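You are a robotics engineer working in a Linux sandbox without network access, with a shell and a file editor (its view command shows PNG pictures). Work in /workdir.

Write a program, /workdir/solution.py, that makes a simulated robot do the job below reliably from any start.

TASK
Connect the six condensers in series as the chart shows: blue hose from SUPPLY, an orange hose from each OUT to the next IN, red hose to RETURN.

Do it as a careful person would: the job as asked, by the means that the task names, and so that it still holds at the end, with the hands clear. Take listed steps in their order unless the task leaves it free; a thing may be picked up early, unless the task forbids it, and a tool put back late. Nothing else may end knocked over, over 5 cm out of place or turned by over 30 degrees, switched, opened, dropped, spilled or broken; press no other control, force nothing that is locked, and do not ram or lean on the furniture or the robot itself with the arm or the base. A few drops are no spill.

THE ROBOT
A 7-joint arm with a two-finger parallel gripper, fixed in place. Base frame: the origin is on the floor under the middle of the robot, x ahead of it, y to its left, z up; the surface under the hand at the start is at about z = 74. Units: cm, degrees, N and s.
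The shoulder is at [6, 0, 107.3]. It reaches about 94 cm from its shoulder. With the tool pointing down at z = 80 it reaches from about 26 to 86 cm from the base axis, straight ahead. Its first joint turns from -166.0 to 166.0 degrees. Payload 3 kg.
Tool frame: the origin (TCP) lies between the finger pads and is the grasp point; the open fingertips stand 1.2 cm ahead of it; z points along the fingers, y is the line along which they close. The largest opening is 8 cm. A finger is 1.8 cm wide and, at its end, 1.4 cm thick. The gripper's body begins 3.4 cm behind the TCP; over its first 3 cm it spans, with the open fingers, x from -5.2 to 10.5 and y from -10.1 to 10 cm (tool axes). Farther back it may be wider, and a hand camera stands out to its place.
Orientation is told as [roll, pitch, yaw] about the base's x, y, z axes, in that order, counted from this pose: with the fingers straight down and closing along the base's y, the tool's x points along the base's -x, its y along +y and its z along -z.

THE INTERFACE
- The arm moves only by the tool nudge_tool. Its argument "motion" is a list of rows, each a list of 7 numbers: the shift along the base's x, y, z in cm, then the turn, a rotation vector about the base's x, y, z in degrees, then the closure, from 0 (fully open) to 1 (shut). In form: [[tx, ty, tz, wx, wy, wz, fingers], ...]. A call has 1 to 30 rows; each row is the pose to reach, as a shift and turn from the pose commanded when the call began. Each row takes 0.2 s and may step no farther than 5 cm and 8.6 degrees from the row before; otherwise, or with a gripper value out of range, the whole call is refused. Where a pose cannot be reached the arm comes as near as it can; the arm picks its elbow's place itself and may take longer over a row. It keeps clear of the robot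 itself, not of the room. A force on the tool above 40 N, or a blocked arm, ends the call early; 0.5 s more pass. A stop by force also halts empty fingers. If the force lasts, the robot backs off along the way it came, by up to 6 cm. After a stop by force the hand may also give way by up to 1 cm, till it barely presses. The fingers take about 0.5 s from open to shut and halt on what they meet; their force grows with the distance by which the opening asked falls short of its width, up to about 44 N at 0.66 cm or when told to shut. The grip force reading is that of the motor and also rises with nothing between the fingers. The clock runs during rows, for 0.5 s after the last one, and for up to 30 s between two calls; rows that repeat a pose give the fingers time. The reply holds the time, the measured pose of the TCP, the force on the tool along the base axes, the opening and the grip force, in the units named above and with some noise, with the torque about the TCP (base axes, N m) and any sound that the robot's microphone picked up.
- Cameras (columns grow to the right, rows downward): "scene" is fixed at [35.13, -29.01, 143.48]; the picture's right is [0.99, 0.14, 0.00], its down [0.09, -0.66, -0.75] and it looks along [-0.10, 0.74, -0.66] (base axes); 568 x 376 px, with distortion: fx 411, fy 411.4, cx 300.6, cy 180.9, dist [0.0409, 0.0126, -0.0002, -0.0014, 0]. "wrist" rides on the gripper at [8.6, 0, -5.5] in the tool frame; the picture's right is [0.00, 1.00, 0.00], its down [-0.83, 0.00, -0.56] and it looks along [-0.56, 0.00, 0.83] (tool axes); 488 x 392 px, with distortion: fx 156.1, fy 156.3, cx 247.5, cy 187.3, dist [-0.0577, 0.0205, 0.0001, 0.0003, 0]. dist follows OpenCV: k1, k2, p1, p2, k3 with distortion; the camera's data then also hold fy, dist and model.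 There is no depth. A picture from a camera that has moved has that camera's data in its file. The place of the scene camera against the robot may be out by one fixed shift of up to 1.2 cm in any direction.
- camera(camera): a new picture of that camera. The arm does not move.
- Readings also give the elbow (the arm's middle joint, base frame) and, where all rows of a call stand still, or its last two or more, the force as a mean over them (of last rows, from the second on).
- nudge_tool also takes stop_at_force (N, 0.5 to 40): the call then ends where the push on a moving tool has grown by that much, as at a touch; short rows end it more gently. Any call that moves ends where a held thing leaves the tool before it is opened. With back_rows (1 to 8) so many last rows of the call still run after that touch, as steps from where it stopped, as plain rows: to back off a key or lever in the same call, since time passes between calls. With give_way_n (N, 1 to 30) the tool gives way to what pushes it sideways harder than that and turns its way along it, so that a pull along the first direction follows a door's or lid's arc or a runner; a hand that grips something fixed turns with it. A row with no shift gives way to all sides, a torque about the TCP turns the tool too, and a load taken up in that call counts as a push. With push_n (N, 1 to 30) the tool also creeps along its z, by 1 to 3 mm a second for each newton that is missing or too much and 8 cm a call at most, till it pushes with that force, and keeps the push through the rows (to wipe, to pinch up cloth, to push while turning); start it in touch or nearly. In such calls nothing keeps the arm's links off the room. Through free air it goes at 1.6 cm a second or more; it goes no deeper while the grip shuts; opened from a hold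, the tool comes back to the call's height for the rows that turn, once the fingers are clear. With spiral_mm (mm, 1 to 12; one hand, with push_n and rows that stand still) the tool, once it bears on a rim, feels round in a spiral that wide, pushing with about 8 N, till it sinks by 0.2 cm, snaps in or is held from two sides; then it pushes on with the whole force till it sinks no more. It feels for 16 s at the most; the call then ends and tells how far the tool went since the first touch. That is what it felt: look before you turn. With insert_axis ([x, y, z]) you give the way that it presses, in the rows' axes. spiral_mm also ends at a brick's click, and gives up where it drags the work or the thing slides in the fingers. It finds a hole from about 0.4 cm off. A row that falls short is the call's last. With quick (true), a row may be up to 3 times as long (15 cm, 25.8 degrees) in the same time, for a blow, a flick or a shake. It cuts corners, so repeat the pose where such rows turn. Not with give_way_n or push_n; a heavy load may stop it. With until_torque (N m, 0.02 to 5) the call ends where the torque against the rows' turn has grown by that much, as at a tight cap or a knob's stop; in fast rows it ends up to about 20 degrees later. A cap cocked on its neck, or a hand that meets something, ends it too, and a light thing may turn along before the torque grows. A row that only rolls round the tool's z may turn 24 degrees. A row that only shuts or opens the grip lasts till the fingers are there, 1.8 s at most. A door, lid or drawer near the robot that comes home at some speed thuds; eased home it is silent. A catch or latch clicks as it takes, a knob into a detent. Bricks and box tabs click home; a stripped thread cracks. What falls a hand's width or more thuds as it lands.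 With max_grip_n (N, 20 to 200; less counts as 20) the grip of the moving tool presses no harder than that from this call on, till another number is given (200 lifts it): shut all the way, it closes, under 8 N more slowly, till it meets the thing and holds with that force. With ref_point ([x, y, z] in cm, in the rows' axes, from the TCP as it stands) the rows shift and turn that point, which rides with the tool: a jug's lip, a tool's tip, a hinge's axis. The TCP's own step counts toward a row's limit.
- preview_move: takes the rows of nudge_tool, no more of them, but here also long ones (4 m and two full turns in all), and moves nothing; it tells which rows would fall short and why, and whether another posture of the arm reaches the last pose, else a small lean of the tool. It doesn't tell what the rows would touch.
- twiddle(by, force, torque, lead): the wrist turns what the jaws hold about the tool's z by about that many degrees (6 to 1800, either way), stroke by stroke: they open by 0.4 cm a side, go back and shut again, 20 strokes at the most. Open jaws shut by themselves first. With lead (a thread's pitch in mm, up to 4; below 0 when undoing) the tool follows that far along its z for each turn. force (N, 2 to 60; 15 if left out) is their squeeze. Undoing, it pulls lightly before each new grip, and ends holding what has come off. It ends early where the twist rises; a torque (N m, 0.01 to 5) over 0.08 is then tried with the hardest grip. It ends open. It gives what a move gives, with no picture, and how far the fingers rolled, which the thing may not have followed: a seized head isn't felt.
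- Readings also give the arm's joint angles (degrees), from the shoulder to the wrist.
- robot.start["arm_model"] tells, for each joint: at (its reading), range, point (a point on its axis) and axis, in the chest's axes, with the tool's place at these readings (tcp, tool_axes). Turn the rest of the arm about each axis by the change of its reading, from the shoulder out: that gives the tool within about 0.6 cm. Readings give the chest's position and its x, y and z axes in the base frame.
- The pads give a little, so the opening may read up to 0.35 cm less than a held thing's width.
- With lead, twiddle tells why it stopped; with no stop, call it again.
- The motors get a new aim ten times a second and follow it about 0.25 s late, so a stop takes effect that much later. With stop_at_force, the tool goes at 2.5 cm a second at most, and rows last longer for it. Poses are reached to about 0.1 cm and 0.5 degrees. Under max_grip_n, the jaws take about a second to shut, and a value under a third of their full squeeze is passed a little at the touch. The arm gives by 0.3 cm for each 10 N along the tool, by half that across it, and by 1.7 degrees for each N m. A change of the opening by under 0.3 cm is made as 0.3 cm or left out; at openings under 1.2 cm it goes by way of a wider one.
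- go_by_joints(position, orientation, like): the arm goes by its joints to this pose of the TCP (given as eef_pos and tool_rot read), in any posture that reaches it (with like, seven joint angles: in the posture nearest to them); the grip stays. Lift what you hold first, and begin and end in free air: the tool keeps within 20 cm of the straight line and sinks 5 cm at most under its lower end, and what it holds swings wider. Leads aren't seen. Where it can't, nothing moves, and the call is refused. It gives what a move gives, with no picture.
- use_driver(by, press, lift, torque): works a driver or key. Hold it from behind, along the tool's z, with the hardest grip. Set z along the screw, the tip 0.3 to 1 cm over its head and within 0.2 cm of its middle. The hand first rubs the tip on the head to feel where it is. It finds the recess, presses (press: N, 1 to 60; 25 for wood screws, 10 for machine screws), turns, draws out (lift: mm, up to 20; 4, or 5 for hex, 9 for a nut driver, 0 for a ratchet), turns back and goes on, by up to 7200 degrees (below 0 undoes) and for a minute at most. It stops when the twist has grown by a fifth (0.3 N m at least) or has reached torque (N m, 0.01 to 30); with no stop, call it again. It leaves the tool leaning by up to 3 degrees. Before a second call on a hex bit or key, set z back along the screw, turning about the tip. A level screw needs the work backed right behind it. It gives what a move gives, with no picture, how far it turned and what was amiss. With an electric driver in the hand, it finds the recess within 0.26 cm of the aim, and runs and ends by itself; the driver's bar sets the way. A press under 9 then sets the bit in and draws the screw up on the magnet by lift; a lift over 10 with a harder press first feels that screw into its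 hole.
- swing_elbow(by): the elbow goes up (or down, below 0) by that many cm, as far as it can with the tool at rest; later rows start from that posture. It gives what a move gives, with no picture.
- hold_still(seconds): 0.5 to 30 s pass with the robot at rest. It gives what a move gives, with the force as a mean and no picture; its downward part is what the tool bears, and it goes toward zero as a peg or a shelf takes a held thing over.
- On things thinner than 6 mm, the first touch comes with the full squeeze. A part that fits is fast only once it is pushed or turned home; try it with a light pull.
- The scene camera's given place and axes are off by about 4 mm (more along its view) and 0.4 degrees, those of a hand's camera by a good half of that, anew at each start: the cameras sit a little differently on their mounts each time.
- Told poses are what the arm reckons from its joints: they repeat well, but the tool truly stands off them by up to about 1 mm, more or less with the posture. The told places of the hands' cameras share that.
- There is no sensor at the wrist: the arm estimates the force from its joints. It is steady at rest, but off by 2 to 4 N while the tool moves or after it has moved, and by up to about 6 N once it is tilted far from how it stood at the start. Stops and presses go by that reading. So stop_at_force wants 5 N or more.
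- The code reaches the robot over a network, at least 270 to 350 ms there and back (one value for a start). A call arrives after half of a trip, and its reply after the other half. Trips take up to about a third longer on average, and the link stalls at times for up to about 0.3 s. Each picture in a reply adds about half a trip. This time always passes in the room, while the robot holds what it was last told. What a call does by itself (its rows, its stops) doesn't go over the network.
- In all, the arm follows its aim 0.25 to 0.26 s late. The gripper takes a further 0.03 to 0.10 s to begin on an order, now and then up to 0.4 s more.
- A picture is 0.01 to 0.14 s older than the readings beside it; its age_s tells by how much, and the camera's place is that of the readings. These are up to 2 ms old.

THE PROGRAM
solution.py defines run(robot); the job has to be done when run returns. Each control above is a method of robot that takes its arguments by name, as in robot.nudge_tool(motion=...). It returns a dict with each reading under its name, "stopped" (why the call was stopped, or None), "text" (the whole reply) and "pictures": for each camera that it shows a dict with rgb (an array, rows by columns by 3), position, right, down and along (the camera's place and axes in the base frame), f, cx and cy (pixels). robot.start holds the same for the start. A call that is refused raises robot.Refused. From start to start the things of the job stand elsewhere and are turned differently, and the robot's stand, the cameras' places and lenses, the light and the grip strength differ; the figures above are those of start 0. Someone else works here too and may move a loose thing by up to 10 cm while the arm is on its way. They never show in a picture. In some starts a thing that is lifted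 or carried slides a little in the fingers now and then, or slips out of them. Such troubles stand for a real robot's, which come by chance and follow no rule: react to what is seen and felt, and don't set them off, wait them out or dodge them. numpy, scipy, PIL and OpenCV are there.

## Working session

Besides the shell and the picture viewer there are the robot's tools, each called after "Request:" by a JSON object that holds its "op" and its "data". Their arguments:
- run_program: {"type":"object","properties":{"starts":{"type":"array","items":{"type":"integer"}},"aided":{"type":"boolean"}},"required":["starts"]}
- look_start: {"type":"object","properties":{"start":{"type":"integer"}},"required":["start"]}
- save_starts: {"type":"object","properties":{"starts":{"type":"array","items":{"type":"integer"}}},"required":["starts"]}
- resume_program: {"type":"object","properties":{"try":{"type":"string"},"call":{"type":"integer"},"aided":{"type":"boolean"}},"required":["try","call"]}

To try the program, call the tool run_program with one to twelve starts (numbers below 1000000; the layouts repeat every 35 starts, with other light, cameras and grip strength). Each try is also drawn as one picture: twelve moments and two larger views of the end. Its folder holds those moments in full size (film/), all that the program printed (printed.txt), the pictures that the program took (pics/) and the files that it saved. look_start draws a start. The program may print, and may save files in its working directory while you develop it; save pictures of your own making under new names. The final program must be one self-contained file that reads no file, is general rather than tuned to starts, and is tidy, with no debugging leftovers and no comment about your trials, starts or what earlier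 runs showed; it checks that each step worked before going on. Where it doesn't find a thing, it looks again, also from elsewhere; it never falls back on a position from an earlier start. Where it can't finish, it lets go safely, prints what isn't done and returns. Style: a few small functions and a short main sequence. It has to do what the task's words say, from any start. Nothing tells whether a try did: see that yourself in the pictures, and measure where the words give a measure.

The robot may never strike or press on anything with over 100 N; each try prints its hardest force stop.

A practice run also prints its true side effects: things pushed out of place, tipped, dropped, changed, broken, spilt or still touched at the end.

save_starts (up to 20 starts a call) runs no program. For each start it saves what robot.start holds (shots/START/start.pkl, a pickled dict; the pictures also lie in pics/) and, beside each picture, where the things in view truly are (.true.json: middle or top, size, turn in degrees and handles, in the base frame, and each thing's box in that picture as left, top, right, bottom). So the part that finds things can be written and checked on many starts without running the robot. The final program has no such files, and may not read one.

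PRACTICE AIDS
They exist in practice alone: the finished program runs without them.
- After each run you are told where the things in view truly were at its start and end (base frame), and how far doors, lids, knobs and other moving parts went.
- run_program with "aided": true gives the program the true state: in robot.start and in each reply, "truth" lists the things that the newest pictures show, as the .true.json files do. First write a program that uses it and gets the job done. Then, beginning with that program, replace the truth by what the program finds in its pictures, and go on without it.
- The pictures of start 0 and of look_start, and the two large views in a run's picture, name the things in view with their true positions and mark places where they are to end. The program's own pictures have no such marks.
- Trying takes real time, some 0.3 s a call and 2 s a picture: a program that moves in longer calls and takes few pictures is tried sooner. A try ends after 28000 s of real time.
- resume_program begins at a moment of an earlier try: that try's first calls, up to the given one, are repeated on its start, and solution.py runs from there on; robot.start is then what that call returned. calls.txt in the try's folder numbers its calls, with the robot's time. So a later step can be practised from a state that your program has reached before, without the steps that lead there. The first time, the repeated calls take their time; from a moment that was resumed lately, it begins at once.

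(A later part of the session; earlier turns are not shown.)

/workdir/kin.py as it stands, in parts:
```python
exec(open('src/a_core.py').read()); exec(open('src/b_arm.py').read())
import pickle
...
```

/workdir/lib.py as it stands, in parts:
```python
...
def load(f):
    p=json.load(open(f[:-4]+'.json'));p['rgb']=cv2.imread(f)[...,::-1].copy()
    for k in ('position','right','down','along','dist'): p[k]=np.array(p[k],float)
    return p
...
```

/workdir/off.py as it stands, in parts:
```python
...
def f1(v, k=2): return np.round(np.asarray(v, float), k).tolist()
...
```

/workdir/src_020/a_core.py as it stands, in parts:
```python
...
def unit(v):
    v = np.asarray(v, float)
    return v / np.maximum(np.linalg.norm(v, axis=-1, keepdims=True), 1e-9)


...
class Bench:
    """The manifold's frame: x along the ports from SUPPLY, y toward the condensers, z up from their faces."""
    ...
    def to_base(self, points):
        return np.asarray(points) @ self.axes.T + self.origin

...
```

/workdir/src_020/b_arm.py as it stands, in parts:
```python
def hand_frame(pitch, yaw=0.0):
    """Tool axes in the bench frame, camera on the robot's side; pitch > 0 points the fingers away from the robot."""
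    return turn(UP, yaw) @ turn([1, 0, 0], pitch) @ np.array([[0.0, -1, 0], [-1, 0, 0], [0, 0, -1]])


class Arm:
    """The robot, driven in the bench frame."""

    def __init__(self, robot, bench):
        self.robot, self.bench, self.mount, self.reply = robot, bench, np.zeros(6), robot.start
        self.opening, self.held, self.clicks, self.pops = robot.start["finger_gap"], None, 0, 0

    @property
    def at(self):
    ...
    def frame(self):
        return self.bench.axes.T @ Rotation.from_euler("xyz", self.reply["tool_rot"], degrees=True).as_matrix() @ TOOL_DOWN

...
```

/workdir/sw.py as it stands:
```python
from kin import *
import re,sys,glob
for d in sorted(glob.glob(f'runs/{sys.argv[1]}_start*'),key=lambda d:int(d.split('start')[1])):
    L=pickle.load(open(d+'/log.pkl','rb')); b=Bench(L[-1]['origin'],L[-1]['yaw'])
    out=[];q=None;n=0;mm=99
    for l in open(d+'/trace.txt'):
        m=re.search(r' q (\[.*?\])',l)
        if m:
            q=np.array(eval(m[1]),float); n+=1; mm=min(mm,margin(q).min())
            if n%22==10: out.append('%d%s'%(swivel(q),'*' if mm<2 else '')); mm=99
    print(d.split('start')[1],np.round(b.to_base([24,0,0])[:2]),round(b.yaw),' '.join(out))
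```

```bash
cd /workdir && python sm.py 017 | cut -c1-260 | head -120; ls runs/020_start9 runs/020_start9/film; cat sv.py zq.py sp.py | head -90
```

```text
== 0
 L0@120 D12 g19(0.77)H.S
runs/020_start9:
calls.txt
film
film.png
log.pkl
pics
printed.txt
solution.py
trace.txt

runs/020_start9/film:
00_0s.png
01_44s.png
02_68s.png
03_120s.png
04_151s.png
05_193s.png
06_241s.png
07_329s.png
08_410s.png
09_555s.png
10_699s.png
11_851s.png
from off import *
ims=[]
for a in sys.argv[2:]:
    s,i=a.split('/')
    L,bench,view=getrun(f'runs/{sys.argv[1]}_start{s}')
    im=view(int(i)).picture['rgb'][:330].copy(); cv2.putText(im,a,(3,14),0,.5,(255,255,0),1); ims.append(im[::-1,::-1] if 0 else im)
save('v/a.png',grid(ims,3))
from off import *
# usage: zq.py run start/pic/u/n/z ... : zoomed views pic..pic+4 about a point
rows=[]
for a in sys.argv[2:]:
    s,i,*c=map(float,a.split('/')); s,i,c=int(s),int(i),np.array(c)
    L,bench,view=getrun(f'runs/{sys.argv[1]}_start{s}')
    for k in range(i,i+5):
        v=view(k); p=v.pixels(c); sc=np.linalg.norm(v.eye-c)/156*20
        M=np.array([[-sc,0,140+sc*p[0]],[0,-sc,125+sc*p[1]]])
        im=cv2.warpAffine(v.picture['rgb'],M,(280,250),flags=cv2.INTER_CUBIC)
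        cv2.putText(im,f'{s}/{k}',(3,14),0,.5,(255,255,0),1); rows.append(im)
save('v/a.png',grid(rows,5))
from off import *
# spin of the couplings near the ports over time
L,bench,view=getrun(f'runs/{sys.argv[1]}_start{sys.argv[2]}')
for i in range(int(sys.argv[3]),int(sys.argv[4])+1):
    out=[]
    for t in L[i]['truth'] or []:
        if t['name']=='hose coupling':
            c=bench.from_base(t['centre'])
            if c[1]>-9 or c[2]>-2: out.append((f1(c,1),round(t['yaw']-bench.yaw),round(t['tilt'])))
    print(i,L[i]['t'],f1(L[i]['at'],1),out)Traceback (most recent call last):
  File "/workdir/sm.py", line 14, in <module>
    m=re.match(r'# candidate (\[.*?\]) (\[.*?\]) (\S+) (\S+) (\S+)',l); m[5]=='True' and cand.append((eval(m[1]),float(m[3]),float(m[4]))); continue
                                                                        ~^^^
TypeError: 'NoneType' object is not subscriptable
```

View /workdir/start0/pics/000_scene.png

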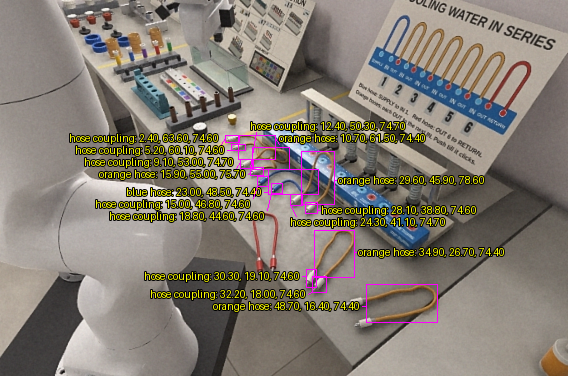

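```bash
cd /workdir && python sw.py 020; python sw.py 018; python sm.py 020 | cut -c1-330; cat off.py lib.py | head -60
```

```text
0 [34. 48.] -44 -81 -81* -77* -65 -75 13 16* 18* 21*
1 [45. 46.] -46 -71 -66 -68 -61* -53* -52 -66 -51 10* -28* -6* -49* -53* -59
4 [75.  1.] -89 41 26 27 51 -2* 36 51* 12* 3 42 6* 60 46* 51 51* 52
8 [79. 11.] -91 49 36 39 32 32 32 12 9 -25 -32 38* 39 32 45
9 [48. 56.] -43 -66 -65 -59 38 4 8 -73 -67 -38 -38 -47 -45 -48
10 [42. 60.] -45 -62 -65 -73 -57* -51 -45 -43 -24 -27* -26* -28* -36*
11 [48. 56.] -43 -66 -69 -56 -90* -68* -83 -68 -59 -53 -57 -66 -52 -61 -58 -41
12 [63. 35.] -46 37 17 -33 -61 -61 -23 -60 -58 -52 -69 -51* -11*
13 [43. 55.] -44 -66 -69 -65 -58 -69 -68 -63* -45 -40 -50 -64* -50 -48
18 [52. 46.] -43 -71 -73 -68 -47 -51 -45 -47 17* 18*
20 [53. 38.] -45 -73 -75 -51 -57 -53 -53 -47 -38 -25 -21 -28 -64*
22 [70. 21.] -90 52 40 35 56 42 18 -77* -75 -73* -82* -75* -74*
0 [34. 48.] -44 -80 -66 -67 -75* -80* -83* -64 -78* -75 -74 -78* -71 -69 -59 -82* -70 -58
1 [45. 46.] -46 -71 -67 -60 -52 -69 -75 -27 -55 -51* -65 -56 -61 -65
4 [75.  1.] -89 42 31 35 28 26 41 40 44 13 29 18 16* 15* 30
8 [79. 11.] -91 49 43 67 36 39 4 32* -13 24 48* -5 -36* -40* -50
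9 [48. 56.] -43 -66 -47 -38 -51 -50 -54 -51 -7* 0 -11 -58 -50 -28 -32
10 [42. 60.] -45 -62 -64 -55 -49* -46 -60* -13 -30* -14* -41* -28 -38 -46
11 [48. 56.] -43 -66 -53 -45 -51 -49 -46 -56 -66* -68 -49 -39 -54 -58* -37
12 [63. 35.] -46 37 19 25 27 28 35 22 32 14 26 -37 -59
13 [42. 55.] -44 -66 -68 -62 -56 -51 -72* -56 -57 -40* -46 -55 -56 -61 -45*
18 [52. 46.] -43 -71 -71 10* -12* -28* -31* 12* 18* 18*
20 [53. 38.] -45 -73 -72 -68 -62 -15* -65 -64 -52 -73 -63 -65 -62 -60 -61
22 [70. 21.] -90 52 37 40 67 63 63 8 57 48 5 27 34 44 64 24
== 0
 L0@124 g13(0.77)H p1.S c(1.4,-6.4,-2.9|0.74) g21(0.35) c(2.8,-5.2,-2.8|0.8) g27(0.86)H.S
 L2@640 g36(0.86) D42 D48 D54 D72 D84 END@1900
== 1
 L0@124 D12 D18 g25(0.78)H p1.S c(1.6,-4.4,-3.0|0.73) c(1.6,-4.5,-2.9|0.73) c(1.6,-4.5,-2.9|0.72) unplug!POP!thud g49(0.78)H p0.S c(1.8,-4.4,-2.8|0.73) c(1.7,-4.4,-2.8|0.71) c(1.7,-4.4,-2.8|0.72) unplug!POP D72 g79(0.8)H p0.S c(-0.2,-4.4,-3.2|0.88) c(-0.2,-4.4,-3.2|0.75) c(-0.2,-4.4,-3.2|0.76) unplug!POP p0.S c(0.6,-4.6,-3.3|0.7
== 4
 L0@83 D12 g19(0.78)H p0.S c(-3.6,-2.0,0.5|0.59) g27(0.71)!40N c(-3.6,-2.0,0.5|0.59) g33(0.7) c(-3.6,-1.8,0.6|0.57) g39(0.73) unplug!POP p0.S c(-4.1,-2.8,-0.7|0.61)!40N g46(0.73) c(-4.0,-2.2,-0.6|0.56) c(-4.0,-2.2,-0.6|0.55) unplug!POP D62 g69(0.78)H p1. regripS c(-3.6,2.3,1.7|0.67) g77(0.77)H.............................. END@2
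== 8
 L0@127 g13(0.76)H p0..S c(-3.7,-3.1,0.4|0.67) g21(0.67)!40NH.......... c(2.8,-4.0,-1.4|0.54) g30(0.39)H. regripS
 L2@766 D37 g44(0.86)H p2. regrip regripS unplug!POP p2. regrip regrip D65 g72(0.85)H END@1904
== 9
 L0@157 g13(0.77)H p0.S c(-3.5,-2.3,0.7|0.63) g21(0.77)H. regripS
 L2@499 D28 D34 D40 g47(0.85)H p3.S c(-3.7,-6.8,-2.9|0.66) c(-3.7,-6.8,-2.9|0.65) c(-3.7,-6.8,-2.9|0.65) unplug!POP p3.S c(-0.4,-5.5,-3.0|0.62) c(-0.3,-5.5,-3.0|0.61) c(-0.3,-5.5,-3.0|0.62) unplug!POP g87(0.78)H p3.S c(-0.3,-7.6,-2.8|0.73) END@1903
== 10
 L0@121 D12 D18 g25(0.78)HH p1.S c(-2.4,-4.5,-2.7|0.55) c(-2.4,-4.6,-2.7|0.56) c(-2.5,-4.6,-2.7|0.51) g44(0.72) unplug!POP p1.S c(-4.2,-5.2,-2.8|0.73) g51(0.77)H c(-4.5,-4.5,-2.8|0.73) g58(0.83) c(-4.8,-4.5,-2.8|0.72) g64(0.82)HH. regrip regrip.!40N regripS
 L2@1670 D75 D81 END@1954
== 11
 L0@125 g13(0.81)H p0.S c(-3.6,-2.4,0.6|0.67) g21(0.75)!slip c(-3.6,-1.8,0.6|0.64) g27(0.7) c(-3.6,-2.9,0.5|0.69) g33(0.72)H... regripS
 L2@679 D40 g47(0.88)H p2.S c(2.6,-3.9,0.8|0.82) g55(0.82)HS.!POP.S V65:#### lost[]
 L4@1220 g72(0.87)H p4.S c(1.2,-4.4,-2.8|0.88) g80(0.89)H.S
 L6@1592 D88 g95(0.88)H p6.S END@2011
== 12
 L0@127 D12 g19(0.77)H p1.S c(-0.8,-4.5,-2.8|0.78) g27(0.83)H.S
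 L2@650 g36(0.88)H p2.S c(-0.5,-4.5,-2.8|0.86) g44(0.85)H.S
 L4@964 D52 g59(0.88)H g67(0.88)H p4..S unplug!POP p4...S c(-6.2,0.3,3.5|0.55) END@1905
== 13
 L0@152 D12 g19(0.8)H p0.S c(0.4,-4.4,-2.8|0.77) g27(0.82)H.S
 L2@609 D35 g42(0.88)H p3.S unplug!POP p3.S unplug!POP g72(0.88)H p3.S unplug!POP p3.S END@1958
== 18
 L0@150 D12 g19(0.79)H p0.S unplug!POP p0....S unplug!POP fetch0 [] fetch5 [([-0.0, -4.0, 0.0], 0.8)] END@1947
== 20
 L0@121 g13(0.82)H p0.S c(-4.5,-1.4,-1.3|0.62) c(-4.5,-1.5,-1.3|0.61) c(-4.5,-1.4,-1.3|0.59) unplug!POP p0.S c(-4.2,-1.1,-2.1|0.6) c(-4.2,-1.0,-2.1|0.58) c(-4.1,-1.1,-2.1|0.58) unplug!POP D52 D58 D64 D70 D76 D82 g89(0.82)H p1!slip g97(0.79)H p1.S END@1914
== 22
 L0@151 D12 g19(0.8)H p0.S c(-3.5,-2.3,0.7|0.7) g27(0.79)!40N c(-3.5,-2.3,0.6|0.69) g33(0.8)H.S
 L2@662 g41(0.82) D47 g54(0.88)HH g63(0.71)HH p3. regrip fetch15 [([14.0, -1.0, 7.0], 0.98)] D79 g86(0.89)H p2. regrip END@1912
import sys,pickle,glob,os,time
from lib import load,save,grid
for f in sorted(glob.glob('src/[a-y]_*.py')): exec(open(f).read())
def trace(*a): pass
def keep(*a): pass
def note(*a): pass
def f1(v, k=2): return np.round(np.asarray(v, float), k).tolist()
def getrun(d,idx=None):
    L=pickle.load(open(d+'/log.pkl','rb'))
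    fs=sorted(glob.glob(d+'/pics/*wrist.png'),key=lambda f:int(os.path.basename(f).split('_')[0]))
    fs=fs[-len(L):] if len(fs)>len(L) else fs
    bench=Bench(L[-1]['origin'],L[-1]['yaw']); mount=L[-1]['mount']
    def view(i):
        b0=Bench(L[i]['origin'],L[i]['yaw'])
        v=View(load(fs[i]),bench,mount)
        v.hide_hand(bench.from_base(b0.to_base(L[i]['at'])),bench.axes.T@b0.axes@L[i]['frame'],L[i]['gap']) if hasattr(v,'hide_hand') else None
        return v
    return L,bench,view
def truths(L,bench,idx):
    out=[]
    for i in idx:
        col=None
        for t in L[i]['truth'] or []:
            if t['name']!='hose coupling': col=t['name'].split()[0]; continue
            c=bench.from_base(t['centre']); h=np.radians(t['yaw']-90); ti=np.radians(t['tilt'])
            d=np.array([np.cos(h)*np.sin(ti),np.sin(h)*np.sin(ti),np.cos(ti)])@bench.axes
            out=[o for o in out if np.linalg.norm(o[1]-c)>.5]+[(col,c,d)]
    return out
import numpy as np, cv2, json, pickle, glob, os
def Kof(p): return np.array([[p['f'],0,p['cx']],[0,p['fy'],p['cy']],[0,0,1.]])
def Rof(p): return np.array([p['right'],p['down'],p['along']],float)
def rays(p,uv):
    uv=np.asarray(uv,float).reshape(-1,1,2)
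    n=cv2.undistortPointsIter(uv,Kof(p),np.array(p['dist'],float),None,None,(3,50,1e-9)).reshape(-1,2)
    d=np.c_[n,np.ones(len(n))]@Rof(p)
    return d/np.linalg.norm(d,axis=1)[:,None]
def proj(p,X):
    X=np.asarray(X,float); c=(X-np.array(p['position']))@Rof(p).T
    x=c[...,0]/c[...,2]; y=c[...,1]/c[...,2]; k1,k2,p1,p2,k3=p['dist']
    r=x*x+y*y; g=1+k1*r+k2*r*r+k3*r**3
    return np.stack([p['f']*(x*g+2*p1*x*y+p2*(r+2*x*x))+p['cx'],p['fy']*(y*g+p1*(r+2*y*y)+2*p2*x*y)+p['cy']],-1)
def tri(obs):
    A=np.zeros((3,3));b=np.zeros(3)
    for p,uv in obs:
        d=rays(p,uv)[0];M=np.eye(3)-np.outer(d,d);A+=M;b+=M@np.array(p['position'])
    X=np.linalg.solve(A,b)
    return X,[float(np.linalg.norm(proj(p,X)-uv).round(2)) for p,uv in obs]
def onz(p,uv,z):
    d=rays(p,uv);o=np.array(p['position']);return o+d*((z-o[2])/d[:,2])[:,None]
def load(f):
    p=json.load(open(f[:-4]+'.json'));p['rgb']=cv2.imread(f)[...,::-1].copy()
    for k in ('position','right','down','along','dist'): p[k]=np.array(p[k],float)
    return p
def save(f,rgb,s=1):
    if s!=1: rgb=cv2.resize(rgb,None,fx=s,fy=s,interpolation=cv2.INTER_CUBIC)
    cv2.imwrite(f,rgb[...,::-1] if rgb.ndim==3 else rgb)
def grid(ims,n):
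    h=max(i.shape[0] for i in ims);w=max(i.shape[1] for i in ims)
    ims=[np.pad(i,((0,h-i.shape[0]),(0,w-i.shape[1]),(0,0))) for i in ims]
    while len(ims)%n: ims.append(np.zeros_like(ims[0]))
```

```bash
cd /workdir && python zq.py 020 9/49/9/-2/2 13/44/9/-2/2 11/49/9/-2/2 12/69/16/-2/2 && cp v/a.png v/b.png && python sv.py 020 9/24 13/37 11/42 12/54 8/39 22/49
```

```text
(no output)
```

View /workdir/v/b.png

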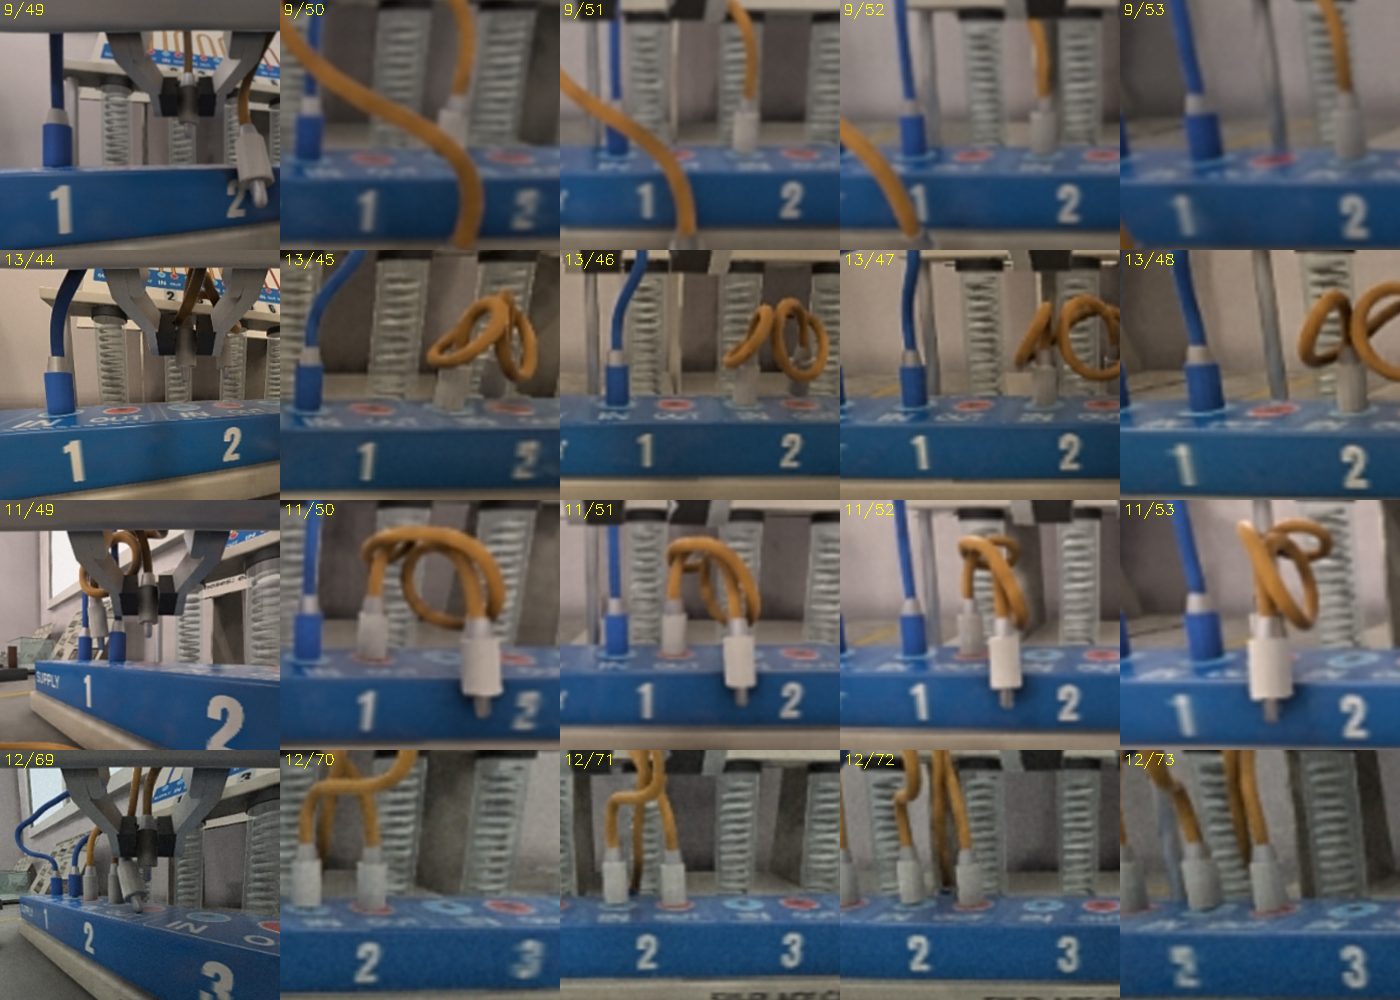

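View /workdir/v/a.png

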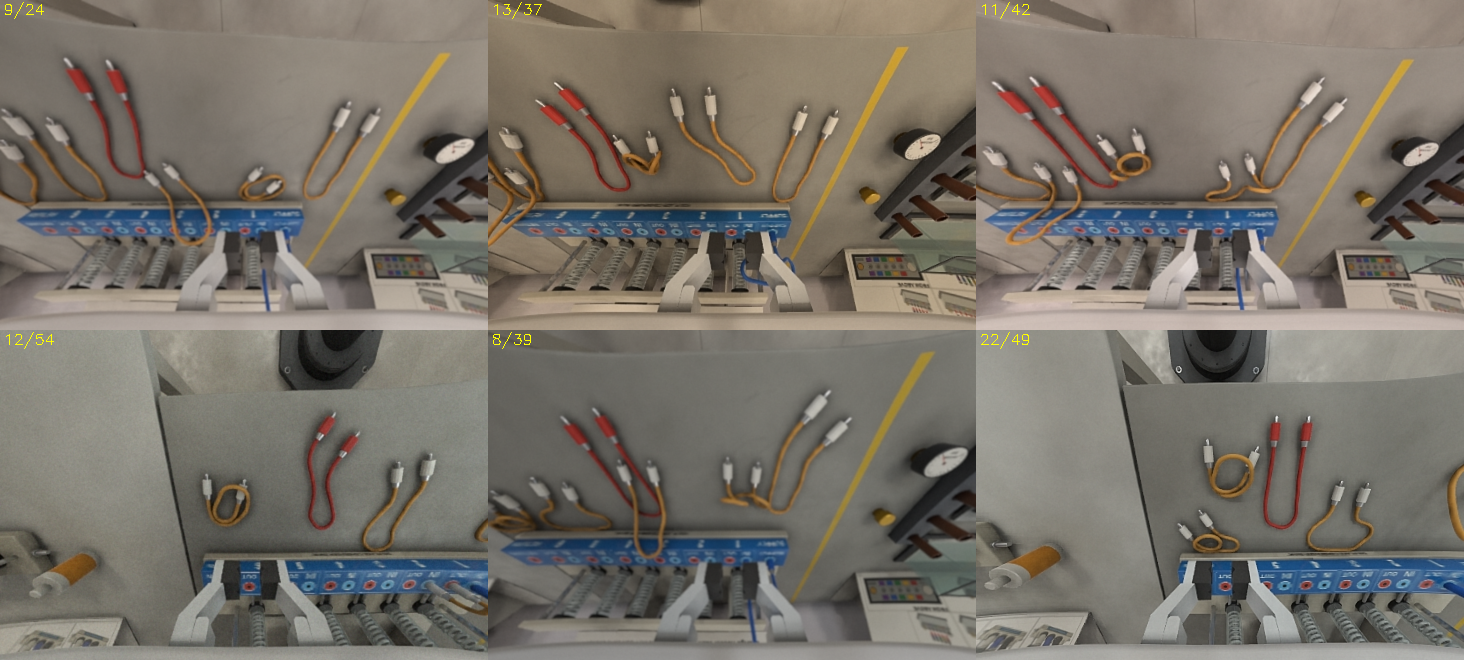

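```bash
cd /workdir && for s in 0 1 9 10 20 4 12 13; do echo == $s; grep '^# candidate.*True' runs/020_start$s/trace.txt | awk '!s[$3 $4]++' | head -8; done; python - <<'E'
import pickle
M=pickle.load(open('shots/0/start.pkl','rb'))
print(M['arm_model']); print(M.keys())
E
python zq.py 020 1/27/5/-4/-1 9/50/8/-5/-1 20/15/-3/-2/0 10/29/2/-4/-1
```

```text
== 0
# candidate [1.4, -6.4, -2.9] [0.1, -0.4, -0.9] 0.74 -0.35 True
# candidate [2.8, -5.2, -2.8] [0.3, -0.2, -0.9] 0.8 -0.14 True
== 1
# candidate [1.6, -4.4, -3.0] [0.4, 0.0, -0.9] 0.73 -0.3 True
# candidate [1.6, -4.5, -2.9] [0.4, 0.0, -0.9] 0.73 -0.28 True
# candidate [1.8, -4.4, -2.8] [-0.1, 0.1, -1.0] 0.73 -7.75 True
# candidate [1.7, -4.4, -2.8] [-0.1, 0.0, -1.0] 0.71 -0.22 True
# candidate [-0.2, -4.4, -3.2] [0.7, -0.0, -0.7] 0.88 -9.13 True
# candidate [-1.4, 1.7, 1.7] [0.3, 0.4, -0.9] 0.69 -3.07 True
# candidate [-2.0, 3.2, 1.8] [0.3, 0.2, -0.9] 0.59 -5.33 True
# candidate [0.6, -5.3, -1.5] [-0.7, 0.2, -0.6] 0.52 -2.23 True
== 9
# candidate [-3.5, -2.3, 0.7] [-0.6, 0.2, -0.8] 0.63 -0.71 True
# candidate [-3.7, -6.8, -2.9] [0.1, 0.2, -1.0] 0.66 -0.12 True
# candidate [-0.4, -5.5, -3.0] [-0.1, 0.5, -0.9] 0.62 -0.13 True
# candidate [-0.3, -5.5, -3.0] [-0.1, 0.5, -0.9] 0.61 -0.14 True
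# candidate [-0.3, -7.6, -2.8] [-0.1, 0.1, -1.0] 0.73 -0.12 True
== 10
# candidate [-2.4, -4.5, -2.7] [0.2, 0.1, -1.0] 0.55 -0.1 True
# candidate [-2.4, -4.6, -2.7] [0.2, 0.1, -1.0] 0.56 -0.1 True
# candidate [-2.5, -4.6, -2.7] [0.2, 0.0, -1.0] 0.51 -0.09 True
# candidate [-4.2, -5.2, -2.8] [-0.1, -0.2, -1.0] 0.73 -0.12 True
# candidate [-4.5, -4.5, -2.8] [-0.1, -0.2, -1.0] 0.73 -0.11 True
# candidate [-4.8, -4.5, -2.8] [-0.1, -0.2, -1.0] 0.72 -0.11 True
== 20
# candidate [-4.5, -1.4, -1.3] [-0.5, 0.2, -0.8] 0.62 -0.11 True
# candidate [-3.4, 2.5, -2.3] [-0.5, 0.3, -0.8] 0.54 -10.35 True
# candidate [-4.5, -1.5, -1.3] [-0.5, 0.2, -0.8] 0.61 -0.11 True
# candidate [-4.2, -1.1, -2.1] [-0.2, 0.2, -0.9] 0.6 -0.1 True
# candidate [-3.6, 1.0, -3.0] [-0.3, 0.0, -1.0] 0.56 -0.52 True
# candidate [-4.2, -1.0, -2.1] [-0.2, 0.2, -1.0] 0.58 -0.11 True
# candidate [-3.7, 1.1, -3.1] [-0.3, 0.0, -1.0] 0.55 -0.5 True
# candidate [-4.1, -1.1, -2.1] [-0.3, 0.3, -0.9] 0.58 -0.1 True
== 4
# candidate [-3.6, -2.0, 0.5] [-0.5, 0.1, -0.8] 0.59 -0.89 True
# candidate [-3.6, -1.8, 0.6] [-0.5, 0.2, -0.8] 0.57 -0.57 True
# candidate [-4.1, -2.8, -0.7] [-0.3, 0.2, -0.9] 0.61 -0.76 True
# candidate [-3.2, 0.1, -1.8] [-0.4, -0.0, -0.9] 0.58 -8.87 True
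# candidate [-4.0, -2.2, -0.6] [-0.3, 0.3, -0.9] 0.56 -0.91 True
# candidate [-3.6, 2.3, 1.7] [-0.5, -0.2, -0.8] 0.67 -0.34 True
== 12
# candidate [-0.8, -4.5, -2.8] [0.0, -0.1, -1.0] 0.78 -0.17 True
# candidate [-0.5, -4.5, -2.8] [-0.1, -0.1, -1.0] 0.86 -0.2 True
# candidate [-6.5, 0.8, 3.0] [0.2, 0.8, -0.6] 0.54 -0.42 True
# candidate [-6.5, -2.0, 1.7] [-0.4, -0.3, -0.9] 0.5 -0.25 True
# candidate [-5.9, -0.2, 3.1] [0.7, -0.3, -0.6] 0.5 -0.74 True
# candidate [-8.6, 2.8, 1.7] [-0.1, 0.3, -0.9] 0.5 -0.61 True
# candidate [-6.2, 0.3, 3.5] [0.1, 0.8, -0.6] 0.55 -0.37 True
== 13
# candidate [0.4, -4.4, -2.8] [-0.1, -0.0, -1.0] 0.77 -0.25 True
{'at': [90.1, 0.14, 1.75, 119.42, 0.03, 60.41, 91.79], 'range': [[-164.0, 164.0], [-99.0, 99.0], [-164.0, 164.0], [6.0, 174.0], [-164.0, 164.0], [-33.0, 179.0], [-209.0, 119.0]], 'point': [[6.0, 0.0, 0.0], [6.0, 0.0, 0.0], [6.0, 0.07, 31.6], [5.73, 8.32, 31.58], [4.52, 45.77, 19.82], [4.52, 45.77, 19.82], [4.24, 54.58, 9.12]], 'axis': [[0.0, 0.0, 1.0], [-1.0, -0.0018, 0.0], [0.0, 0.0024, 1.0], [-0.9995, -0.0323, 0.0001], [-0.0281, 0.8694, -0.4932], [-0.9995, -0.032, 0.0005], [-0.0005, 0.0005, -1.0]], 'slides': [False, False, False, False, False, False, False], 'tcp': [4.23, 54.58, -0.88], 'tool_axes': [[-1.0, -0.0007, 0.0005], [-0.0007, 1.0, 0.0005], [-0.0005, 0.0005, -1.0]]}
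dict_keys(['stopped', 'text', 'time_s', 'eef_pos', 'tool_rot', 'wrist_force', 'ft_torque', 'finger_gap', 'grasp_force', 'joint angles', 'elbow', 'chest position', 'chest axes', 'pictures', 'arm_model'])
```

View /workdir/v/a.png

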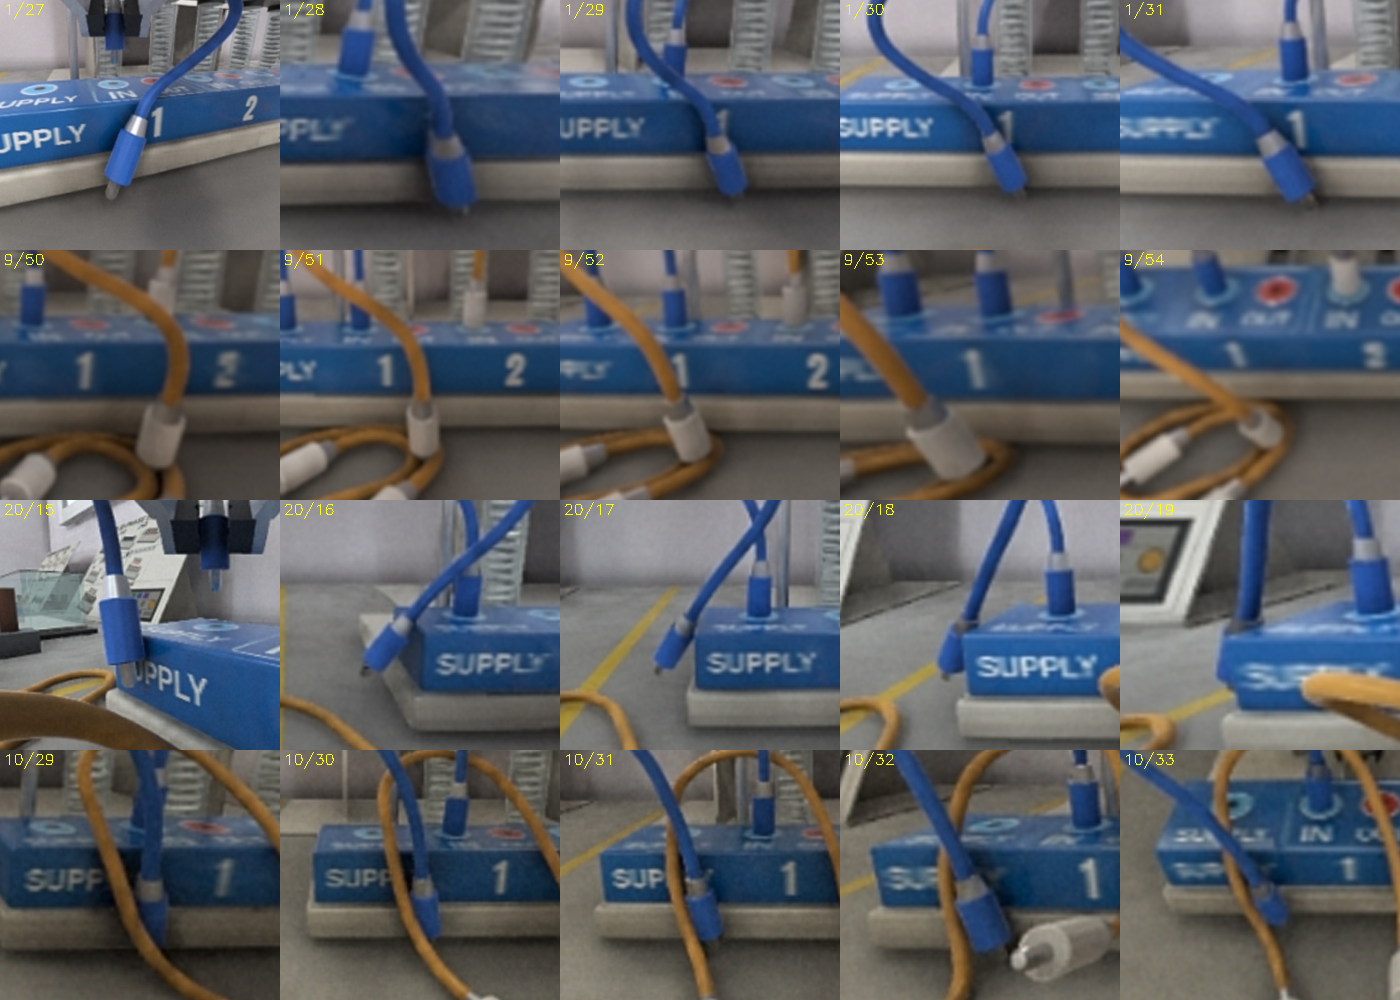

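```bash
cd /workdir && grep -h '^# short' runs/020_start*/trace.txt | cut -c1-170 | sed 's/[0-9.]\+/N/g' | sort | uniq -c | sort -rn | head -12; grep -c '^# short' runs/020_start*/trace.txt | tr '\n' ' '; grep -i -m2 -A3 'preview' runs/020_start0/calls.txt | cut -c1-300; grep '^t' runs/020_start0/trace.txt | awk '$0~/ e [0-9]+\.[0-9]+ / {print}' | sed -n '108,135p' | cut -c1-150
```

```text
     52 # short would fall short: row N, N (row N: joint N, N at its end (N is at the shoulder); short by N cm and N degrees; another posture of the arm reaches
     15 # short would fall short: row N (row N: joint N, N at its end (N is at the shoulder); short by N cm and N degrees; another posture of the arm reaches th
      4 # short would fall short: row N, N (row N: joint N, N at its end (N is at the shoulder); short by N cm and N degrees; another posture of the arm reaches 
      4 # short would fall short: row N, N (row N: joint N, N at its end (N is at the shoulder); short by N cm and N degrees; another posture of the arm reache
      4 # short would fall short: row N (row N: joint N, N at its end (N is at the shoulder); short by N cm and N degrees; another posture of the arm reaches t
      2 # short would fall short: row N, N (row N: the arm is stretched; short by N cm and N degrees; another posture of the arm reaches the last pose)
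      1 # short would fall short: row N, N (row N: joint N, N, N at its end (N is at the shoulder); short by N cm and N degrees; another posture of the arm reac
      1 # short would fall short: row N (row N: the arm is stretched; short by N cm and N degrees; no clear posture reaches the last pose from here; it does with 
      1 # short would fall short: row N (row N: joint N, N at its end (N is at the shoulder); short by N cm and N degrees; another posture of the arm reaches the 
runs/020_start0/trace.txt:33 runs/020_start1/trace.txt:0 runs/020_start10/trace.txt:2 runs/020_start11/trace.txt:0 runs/020_start12/trace.txt:0 runs/020_start13/trace.txt:0 runs/020_start18/trace.txt:48 runs/020_start20/trace.txt:0 runs/020_start22/trace.txt:0 runs/020_start4/trace.txt:0 runs/020_start8/trace.txt:1 runs/020_start9/trace.txt:0 33 93.8 s preview_move
34 94.2 s preview_move
35 98.5 s nudge_tool
36 100.1 s nudge_tool
37 100.5 s camera
t 349.2 [18.92, -13.98, 12.99] e 0.08 0.2 F [-1, -1, -1] g 1.26 0 q [-16, 82, 95, 134, -69, 92, 72]  
t 351.6 [31.01, -17.01, 12.99] e 0.01 0.3 F [-2, 0, 1] g 1.26 0 q [-48, 81, 99, 157, -84, 83, 63]  
t 354.0 [43.05, -13.99, 13.01] e 0.05 0.2 F [0, 0, 0] g 1.26 0 q [-51, 80, 97, 140, -70, 96, 43]  
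t 356.3 [54.94, -17.08, 13.04] e 0.11 0.2 F [-2, -1, 0] g 1.26 0 q [-80, 80, 97, 151, -82, 80, 25]  
t 388.8 [8.86, -6.56, 4.85] e 0.11 0.4 F [-3, -3, 0] g 1.96 0 q [-66, -26, 146, 136, -5, 7, 86]  
t 390.8 [8.46, -7.62, -1.29] e 0.10 0.2 F [-3, -1, 1] g 1.96 0 q [-69, -35, 152, 135, -2, 0, 86]  
t 392.2 [8.72, -6.84, -2.62] e 0.10 0.0 F [-2, -1, 0] g 1.96 0 q [-72, -37, 153, 133, -1, -1, 85]  
t 394.9 [8.86, -6.63, -3.03] e 0.53 0.0 F [-2, -1, 0] g 1.96 0 q [-72, -38, 154, 133, -1, -2, 85]  stopped in row 9: the force on the tool changed by 
t 396.2 [8.88, -6.7, -2.93] e 0.04 0.0 F [-2, -1, 0] g 1.96 0 q [-72, -38, 154, 133, -1, -2, 85]  
t 397.6 [8.89, -6.66, -2.92] e 0.05 0.2 F [-2, -1, 0] g 1.2 17 q [-73, -38, 154, 133, -1, -1, 84]  
t 401.2 [9.12, -16.98, -2.58] e 0.10 0.2 F [-2, -1, 2] g 1.2 18 q [-80, -32, 157, 148, -36, -23, 67]  
t 402.7 [9.17, -16.9, -2.96] e 0.31 0.1 F [-2, -2, 2] g 1.2 18 q [-80, -32, 157, 148, -36, -23, 67]  stopped in row 2: the force on the tool changed b
t 404.4 [9.17, -16.9, -2.96] e 0.00 0.1 F [-2, -2, 2] g 2.18 0 q [-80, -32, 157, 148, -36, -23, 67]  
t 407.3 [9.14, -16.82, 5.27] e 0.25 1.1 F [-2, -1, 0] g 2.18 0 q [-66, -23, 136, 141, -90, -19, 118]  
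t 408.4 [9.14, -16.82, 5.28] e 16.35 32.8 F [-2, -1, 0] g 1.28 0 q [-66, -23, 136, 141, -90, -19, 118]  
t 409.4 [9.02, -16.82, 5.24] e 16.27 32.8 F [-2, 0, 0] g 1.28 0 q [-63, -24, 133, 140, -90, -21, 118]  
t 410.9 [9.06, -16.8, 5.24] e 8.03 18.2 F [-3, 0, 0] g 1.28 0 q [-62, -24, 132, 140, -90, -21, 118]  
t 412.4 [9.21, -16.85, 5.37] e 12.74 32.5 F [-3, -1, 0] g 1.28 0 q [-62, -24, 132, 140, -90, -22, 119]  
t 414.0 [10.3, -16.95, 5.55] e 22.00 17.7 F [-3, -1, 1] g 1.28 0 q [-57, -27, 125, 141, -90, -25, 119]  
t 415.6 [11.39, -16.86, 5.64] e 32.58 31.6 F [-2, -1, 0] g 1.28 0 q [-50, -33, 116, 141, -88, -33, 119]  
t 418.7 [37.26, -17.03, 9.9] e 18.01 7.5 F [-3, -1, 1] g 1.28 0 q [-78, -19, 109, 142, -127, -33, 119]  
t 453.8 [37.26, -17.09, 10.12] e 40.89 18.1 F [-2, -2, 1] g 2.58 0 q [-77, -18, 107, 143, -128, -32, 120]  
t 460.4 [-2.49, -13.36, -0.18] e 0.06 0.2 F [-2, -2, 1] g 2.58 0 q [-84, -39, 160, 118, -90, -20, 120]  
t 461.9 [-2.94, -13.16, -1.51] e 0.10 0.2 F [-3, -2, 1] g 2.58 0 q [-80, -42, 157, 117, -87, -22, 118]  
t 463.3 [-3.3, -12.89, -2.05] e 0.11 0.1 F [-3, -2, 2] g 2.58 0 q [-80, -43, 158, 116, -86, -22, 118]  
t 465.4 [-3.28, -12.9, -2.04] e 0.02 0.0 F [-3, -2, 1] g 0.0 30 q [-80, -43, 158, 116, -86, -22, 118]  
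t 467.0 [-3.29, -12.89, -2.04] e 0.01 0.0 F [-3, -2, 1] g 2.2 0 q [-80, -43, 158, 116, -86, -22, 118]  
t 468.4 [-3.37, -13.06, 0.08] e 5.88 1.1 F [-2, 0, 1] g 2.2 0 q [-80, -40, 157, 117, -88, -22, 120]  
```

```bash
cd /workdir && python - <<'E'
s=open('src/b_arm.py').read()
i=s.index('class Arm:')
head=s[:i]
new='''def between(start, stops, step, swivel):
    """Poses from the start through the stops (points or (point, frame) pairs), at most these cm and degrees apart."""
    path = [start]
    for stop in stops:
        (p0, r0), (p1, r1) = path[-1], stop if isinstance(stop, tuple) else (stop, path[-1][1])
        spin = Rotation.from_matrix(r1 @ r0.T).as_rotvec()
        count = int(max(np.linalg.norm(p1 - p0) / step, np.degrees(np.linalg.norm(spin)) / swivel)) + 1
        path += [(p0 + (p1 - p0) * s, Rotation.from_rotvec(spin * s).as_matrix() @ r0) for s in np.arange(1, count + 1) / count]
    return path[1:]


class Joints:
    """The arm's kinematics in the base frame; `swing` is how far the elbow stands out to the left of straight up."""

    def __init__(self, start):
        model, chest = start["arm_model"], np.array(start["chest position"])
        self.axes, self.points, self.zero = np.array(model["axis"]), model["point"] + chest, np.array(model["at"])
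        self.tcp, self.tool, self.limits = model["tcp"] + chest, np.transpose(model["tool_axes"]), np.array(model["range"])
        self.limits[5, 0] = 0  # the wrist is not to flip over

    def pose(self, angles):
        """The tool's place and axes, and the swing."""
        spin, shift, points = np.eye(3), np.zeros(3), []
        for axis, point, by in zip(self.axes, self.points, np.radians(angles - self.zero)):
            points.append(spin @ point + shift)
            spin = spin @ cv2.Rodrigues(axis * by)[0]
            shift = points[-1] - spin @ point
        (x, y, z), upper = unit(points[5] - points[1]), points[3] - points[1]
        swing = np.arctan2(upper @ [-y, x, 0], upper @ [-x * z, -y * z, 1 - z * z])
        return spin @ self.tcp + shift, spin @ self.tool, np.degrees(swing)

    def solve(self, point, frame, swing):
        """The joint angles for a pose, and how many degrees they keep from their limits (below zero if out of reach)."""
        def miss(angles):
            at, axes, out = self.pose(angles)
            return np.r_[at - point, 30 * cv2.Rodrigues(axes @ frame.T)[0][:, 0], 0.2 * (out - swing)]

        bearing, heading = np.degrees(np.arctan2([point[1], -frame[1, 1]], [point[0] - self.points[0, 0], -frame[0, 1]]))
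        side = swing / 60
        guess = [bearing + 70 * side, 55 * abs(side), -75 * side, 125, 60 * side, 70, bearing - heading - 90 - 42 * side]
        fit = least_squares(miss, guess, method="lm", max_nfev=120)
        room = np.minimum(fit.x - self.limits[:, 0], self.limits[:, 1] - fit.x).min()
        return fit.x, room if fit.cost < 0.01 else -50


'''
open('src/b_arm.py','w').write(head+new+s[i:])
E
cat > t20.py <<'E'
from off import *
B=pickle.load(open('benches.pkl','rb'))
print(type(B), list(B)[:3] if isinstance(B,dict) else B[:1])
J=Joints(pickle.load(open('shots/0/start.pkl','rb')))
seen=[]
for k in sorted(B):
    b=B[k]
    b=b if hasattr(b,'origin') else Bench(*b[:2])
    key=np.r_[b.origin[:2],b.yaw]
    if any(np.abs(key-o).max()<5 for o in seen): continue
    seen.append(key); t=time.time()
    print(k,f1(b.origin,0),round(b.yaw))
    for name,f in (('table',lambda u:([u,-18,-3.3],hand_frame(-44))),('port',lambda u:([u,-.7,1.8],hand_frame(50))),('port40',lambda u:([u,-.7,1.8],hand_frame(50,40))),('view',lambda u:([u,-10.5,7.5],hand_frame(44))),('survey',lambda u:([u,-17,13],hand_frame(6)))):
        print('  %-7s'%name,' | '.join(' '.join('%3d'%J.solve(b.to_base(f(u)[0]),b.axes@f(u)[1],s)[1] for s in (-65,-45,45,65)) for u in (-5,10,24,38,55)))
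    print(time.time()-t)
E
python t20.py
```

```text
<class 'dict'> [0, 1, 2]
0 [16.0, 65.0, 79.0] -44
  table    18  33  33  20 |  22  39  38  24 |  25  42  42  25 |  25  43  43  25 |  25  41  41  24
  port      7  -1 -50   7 |   8  -3 -12  12 |  11  -1  -4   8 |   6   3   4   6 |  12  -6  18  14
  port40   18  16  18  15 |  13   1  17  14 |  14 -16  24  17 |   6 -19  35  26 |  12   9  45  28
  view      4  -1   1  -5 |   8  -1   2  -6 |  17   4   8   0 |  16  15  17  15 |  24  11  21  19
  survey   24  29  -4  -8 |  31  31 -13 -12 |  20  18 -12  -7 |  15  14   3   9 |  22  21  21  23
1.4032607078552246
1 [28.0, 62.0, 79.0] -45
  table    19  33  33  20 |  22  38  38  23 |  23  40  40  24 |  23  39  39  23 |  22  36  36  21
  port     12   1  -4   9 |  16   1   1  18 |  11   5   5  11 |  11   3  14  12 |  13   2  27  20
  port40   20  14  21  18 |  16  -1  24  18 |   7 -20  33  24 |   7   3  43  27 |  21  20  40  25
  view     10   2   1   4 |  17   6  11   8 |  24  13  19  19 |  26  19  27  25 |  20   5  37  31
  survey   33  38   3   0 |  33  31   1   2 |  26  24  11  13 |  27  25  26  27 |  34  37  38  34
1.3485326766967773
2 [68.0, 46.0, 79.0] -92
  table     6  13  12   7 |  17  30  30  18 |  21  36  36  21 |  22  38  38  23 |  23  39  39  23
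  port     17  11  10  13 |  13   4  -5   8 |  15   2   4  15 |  14   5   5  13 |  12   6  14  13
  port40   15  18  16  14 |  19  15  24  21 |  18   6  24  18 |   9 -27  30  22 |   7 -50  42  27
  view     13   8  12  21 |  11   4   1  17 |  16   5   7  22 |  26  11  21  27 |  26  21  26  25
  survey   31  37  45  30 |  33  38  51  33 |  34  38  38  34 |  30  29  28  30 |  29  27  28  29
1.3580360412597656
3 [27.0, 69.0, 79.0] -44
  table    15  27  27  16 |  19  33  33  20 |  21  36  36  21 |  21  36  36  21 |  20  33  33  19
  port     17   8  -4   9 |  19   6   5  16 |  16   8  10  16 |  15  11  16  15 |  15   4  27  20
  port40   17  11  28  20 |  14   3  27  21 |   8  -6  33  24 |   7   1  42  26 |  20  18  38  23
  view     15   7   3  11 |  19   9   8  14 |  27  15  22  22 |  28  24  28  27 |  23   8  38  30
  survey   33  43  14   9 |  34  43  12  10 |  34  35  18  18 |  34  34  34  34 |  34  43  43  34
1.3151304721832275
4 [73.0, 25.0, 79.0] -88
  table    16  29  29  17 |  19  33  33  20 |  20  34  34  20 |  20  33  33  19 |  16  27  27  15
  port     20   9   0  12 |  18  10  14  20 |  17  14  16  17 |  19  11  23  19 |  10  -2  35  21
  port40   15   4  29  21 |   9  -4  33  24 |   7 -50  40  25 |  14  11  38  23 |  17  31  31  19
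  view     20  11   5  21 |  28  15  17  28 |  29  24  28  29 |  28  15  35  30 |  19   4  45  29
  survey   34  50  52  33 |  34  42  41  34 |  34  39  39  34 |  34  43  43  34 |  33  51  51  33
1.326829195022583
6 [27.0, 80.0, 79.0] -46
  table   -50 -50 -50 -50 |  13  22  22  13 |  17  29  29  18 |  19  32  32  19 |  18  31  31  18
  port     13  22  11   9 |  19  13  -1  10 |  21  12   6  17 |  19  15  18  20 |  19  13  24  20
  port40    9  10  20  11 |  14   5  31  18 |  11  -1  33  22 |   8  -7  38  23 |  13   9  37  23
  view     21  16  11  20 |  21  13   4  19 |  26  15  11  25 |  29  22  23  28 |  27  17  35  29
  survey   29  43  34  28 |  33  50  27  22 |  34  50  28  24 |  34  44  36  34 |  34  46  46  34
1.535496711730957
7 [62.0, 31.0, 79.0] -92
  table    20  34  35  21 |  23  39  40  24 |  25  42  42  25 |  25  42  42  25 |  24  40  39  23
  port      8  -1  -6   7 |  11  -2  -7  16 |  10   0   0   7 |   7   1   9   9 |  16  -7  23  17
  port40   17  12  17  16 |  14  -2  19  15 |  10 -28  28  20 |   6 -50  39  29 |  17  14  44  27
  view      6  -1   0  17 |  11   1   6  21 |  17   8  14  22 |  20  15  19  17 |  21   6  27  25
  survey   27  32  42  34 |  29  27  27  28 |  19  18  17  19 |  18  17  17  18 |  29  27  28  29
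1.3677597045898438
8 [79.0, 35.0, 79.0] -92
  table   -50 -50 -50 -50 |  13  23  23  14 |  16  28  28  17 |  17  30  30  17 |  16  27  27  16
  port     15  21   4  10 |  19  15   0  12 |  20  16  11  17 |  20  21  22  20 |  16   7  29  20
  port40   10   7  23  13 |  13   1  32  19 |   9  -3  36  22 |   9   1  37  22 |  17  17  34  21
  view     23  17   7  20 |  24  16   7  21 |  29  20  16  26 |  28  27  28  28 |  26  12  39  28
  survey   30  45  45  30 |  33  50  50  33 |  34  51  51  33 |  34  48  48  34 |  33  51  52  33
1.5171220302581787
12 [46.0, 52.0, 79.0] -46
  table    20  35  35  21 |  21  36  36  21 |  21  35  35  20 |  19  31  31  18 |  11  19  19  10
  port     17   7  10  20 |  15  11  13  15 |  20  10  21  17 |  12   0  31  23 |  11   1  31  18
  port40   11  -2  30  22 |   7 -50  38  26 |  12   9  40  25 |  19  25  36  22 |  12  22  22  14
  view     24  12  15  21 |  27  21  26  27 |  28  16  33  29 |  20   5  42  30 |  19   6  42  27
  survey   34  38  17  17 |  34  33  31  31 |  34  37  38  34 |  34  48  49  34 |  31  47  48  32
1.3232486248016357
14 [21.0, 77.0, 79.0] -48
  table   -50 -50 -50 -50 |  16  29  29  17 |  20  35  35  21 |  22  37  37  22 |  22  37  37  22
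  port     17  13  10  12 |  15   5  -4   9 |  17   4   4  16 |  14   6   7  15 |  14   8  16  14
  port40   14  16  17  14 |  18  12  26  21 |  16   5  26  20 |   9 -50  32  23 |   8   3  43  26
  view     14  10  12  17 |  13   6   2  13 |  18   7   8  15 |  27  13  21  23 |  28  22  28  26
  survey   31  39  24  18 |  33  41  14  10 |  34  40  12  10 |  33  31  18  19 |  32  31  31  32
1.5951931476593018
17 [21.0, 68.0, 79.0] -45
  table    17  29  30  18 |  21  36  37  22 |  23  39  40  24 |  24  40  40  24 |  23  39  38  22
  port     11   2 -50   8 |  12   0   1  12 |  13   2   1  13 |  10   6   8  10 |  16   0  20  16
  port40   19  19  23  20 |  19   6  21  17 |  12 -13  27  20 |   6 -14  37  27 |  13  10  43  27
  view      9   2   2   3 |  12   2   4   3 |  21   8  17  10 |  23  17  21  23 |  25  12  29  27
  survey   29  34   6   1 |  34  38   0  -1 |  27  26   2   4 |  24  22  16  20 |  30  29  29  31
1.3487472534179688
18 [35.0, 63.0, 79.0] -44
  table    18  31  31  19 |  20  35  35  21 |  21  36  36  21 |  21  34  34  20 |  17  29  29  16
  port     18   7   0  12 |  17   8  11  20 |  15  12  14  15 |  20  11  22  18 |  10  -2  34  22
  port40   17   5  27  21 |   9  -4  31  23 |   7 -50  39  25 |  13  10  40  24 |  18  31  33  20
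  view     18   9   5  14 |  26  13  17  20 |  27  22  27  27 |  28  15  34  30 |  19   3  45  29
  survey   34  49  13  10 |  34  38  17  16 |  34  35  31  31 |  34  39  40  34 |  33  51  52  33
1.332653522491455
19 [15.0, 80.0, 79.0] -44
  table   -50 -50 -50 -50 |  15  26  26  16 |  19  33  33  20 |  21  36  36  21 |  22  36  36  21
  port     15  16  14  11 |  16   7  -4   9 |  18   6   2  14 |  16   7   9  17 |  15  10  16  15
  port40   12  15  15  12 |  17  11  28  20 |  16   5  26  20 |   9 -17  32  23 |   8   2  42  26
  view     16  12  14  16 |  14   7   2  11 |  18   8   7  12 |  27  13  20  20 |  28  24  28  27
  survey   30  41  24  18 |  33  42  14   9 |  34  44  11   8 |  34  35  16  16 |  34  33  33  34
1.5240824222564697
20 [36.0, 55.0, 79.0] -45
  table    21  36  37  22 |  23  39  39  23 |  23  39  39  23 |  22  37  37  21 |  19  31  31  17
  port     15   2   3  16 |  12   5   5  12 |  12   5  13  12 |  18   2  23  18 |   8  -5  36  23
  port40   17   3  24  18 |   8 -47  31  23 |   7 -50  42  27 |  16  14  41  26 |  18  33  34  21
  view     16   5   8   8 |  25  12  20  18 |  25  20  26  25 |  23   9  34  30 |  17   1  47  30
  survey   34  36   3   2 |  28  26  10  12 |  27  26  26  28 |  34  34  34  34 |  33  52  52  34
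1.3551304340362549
```

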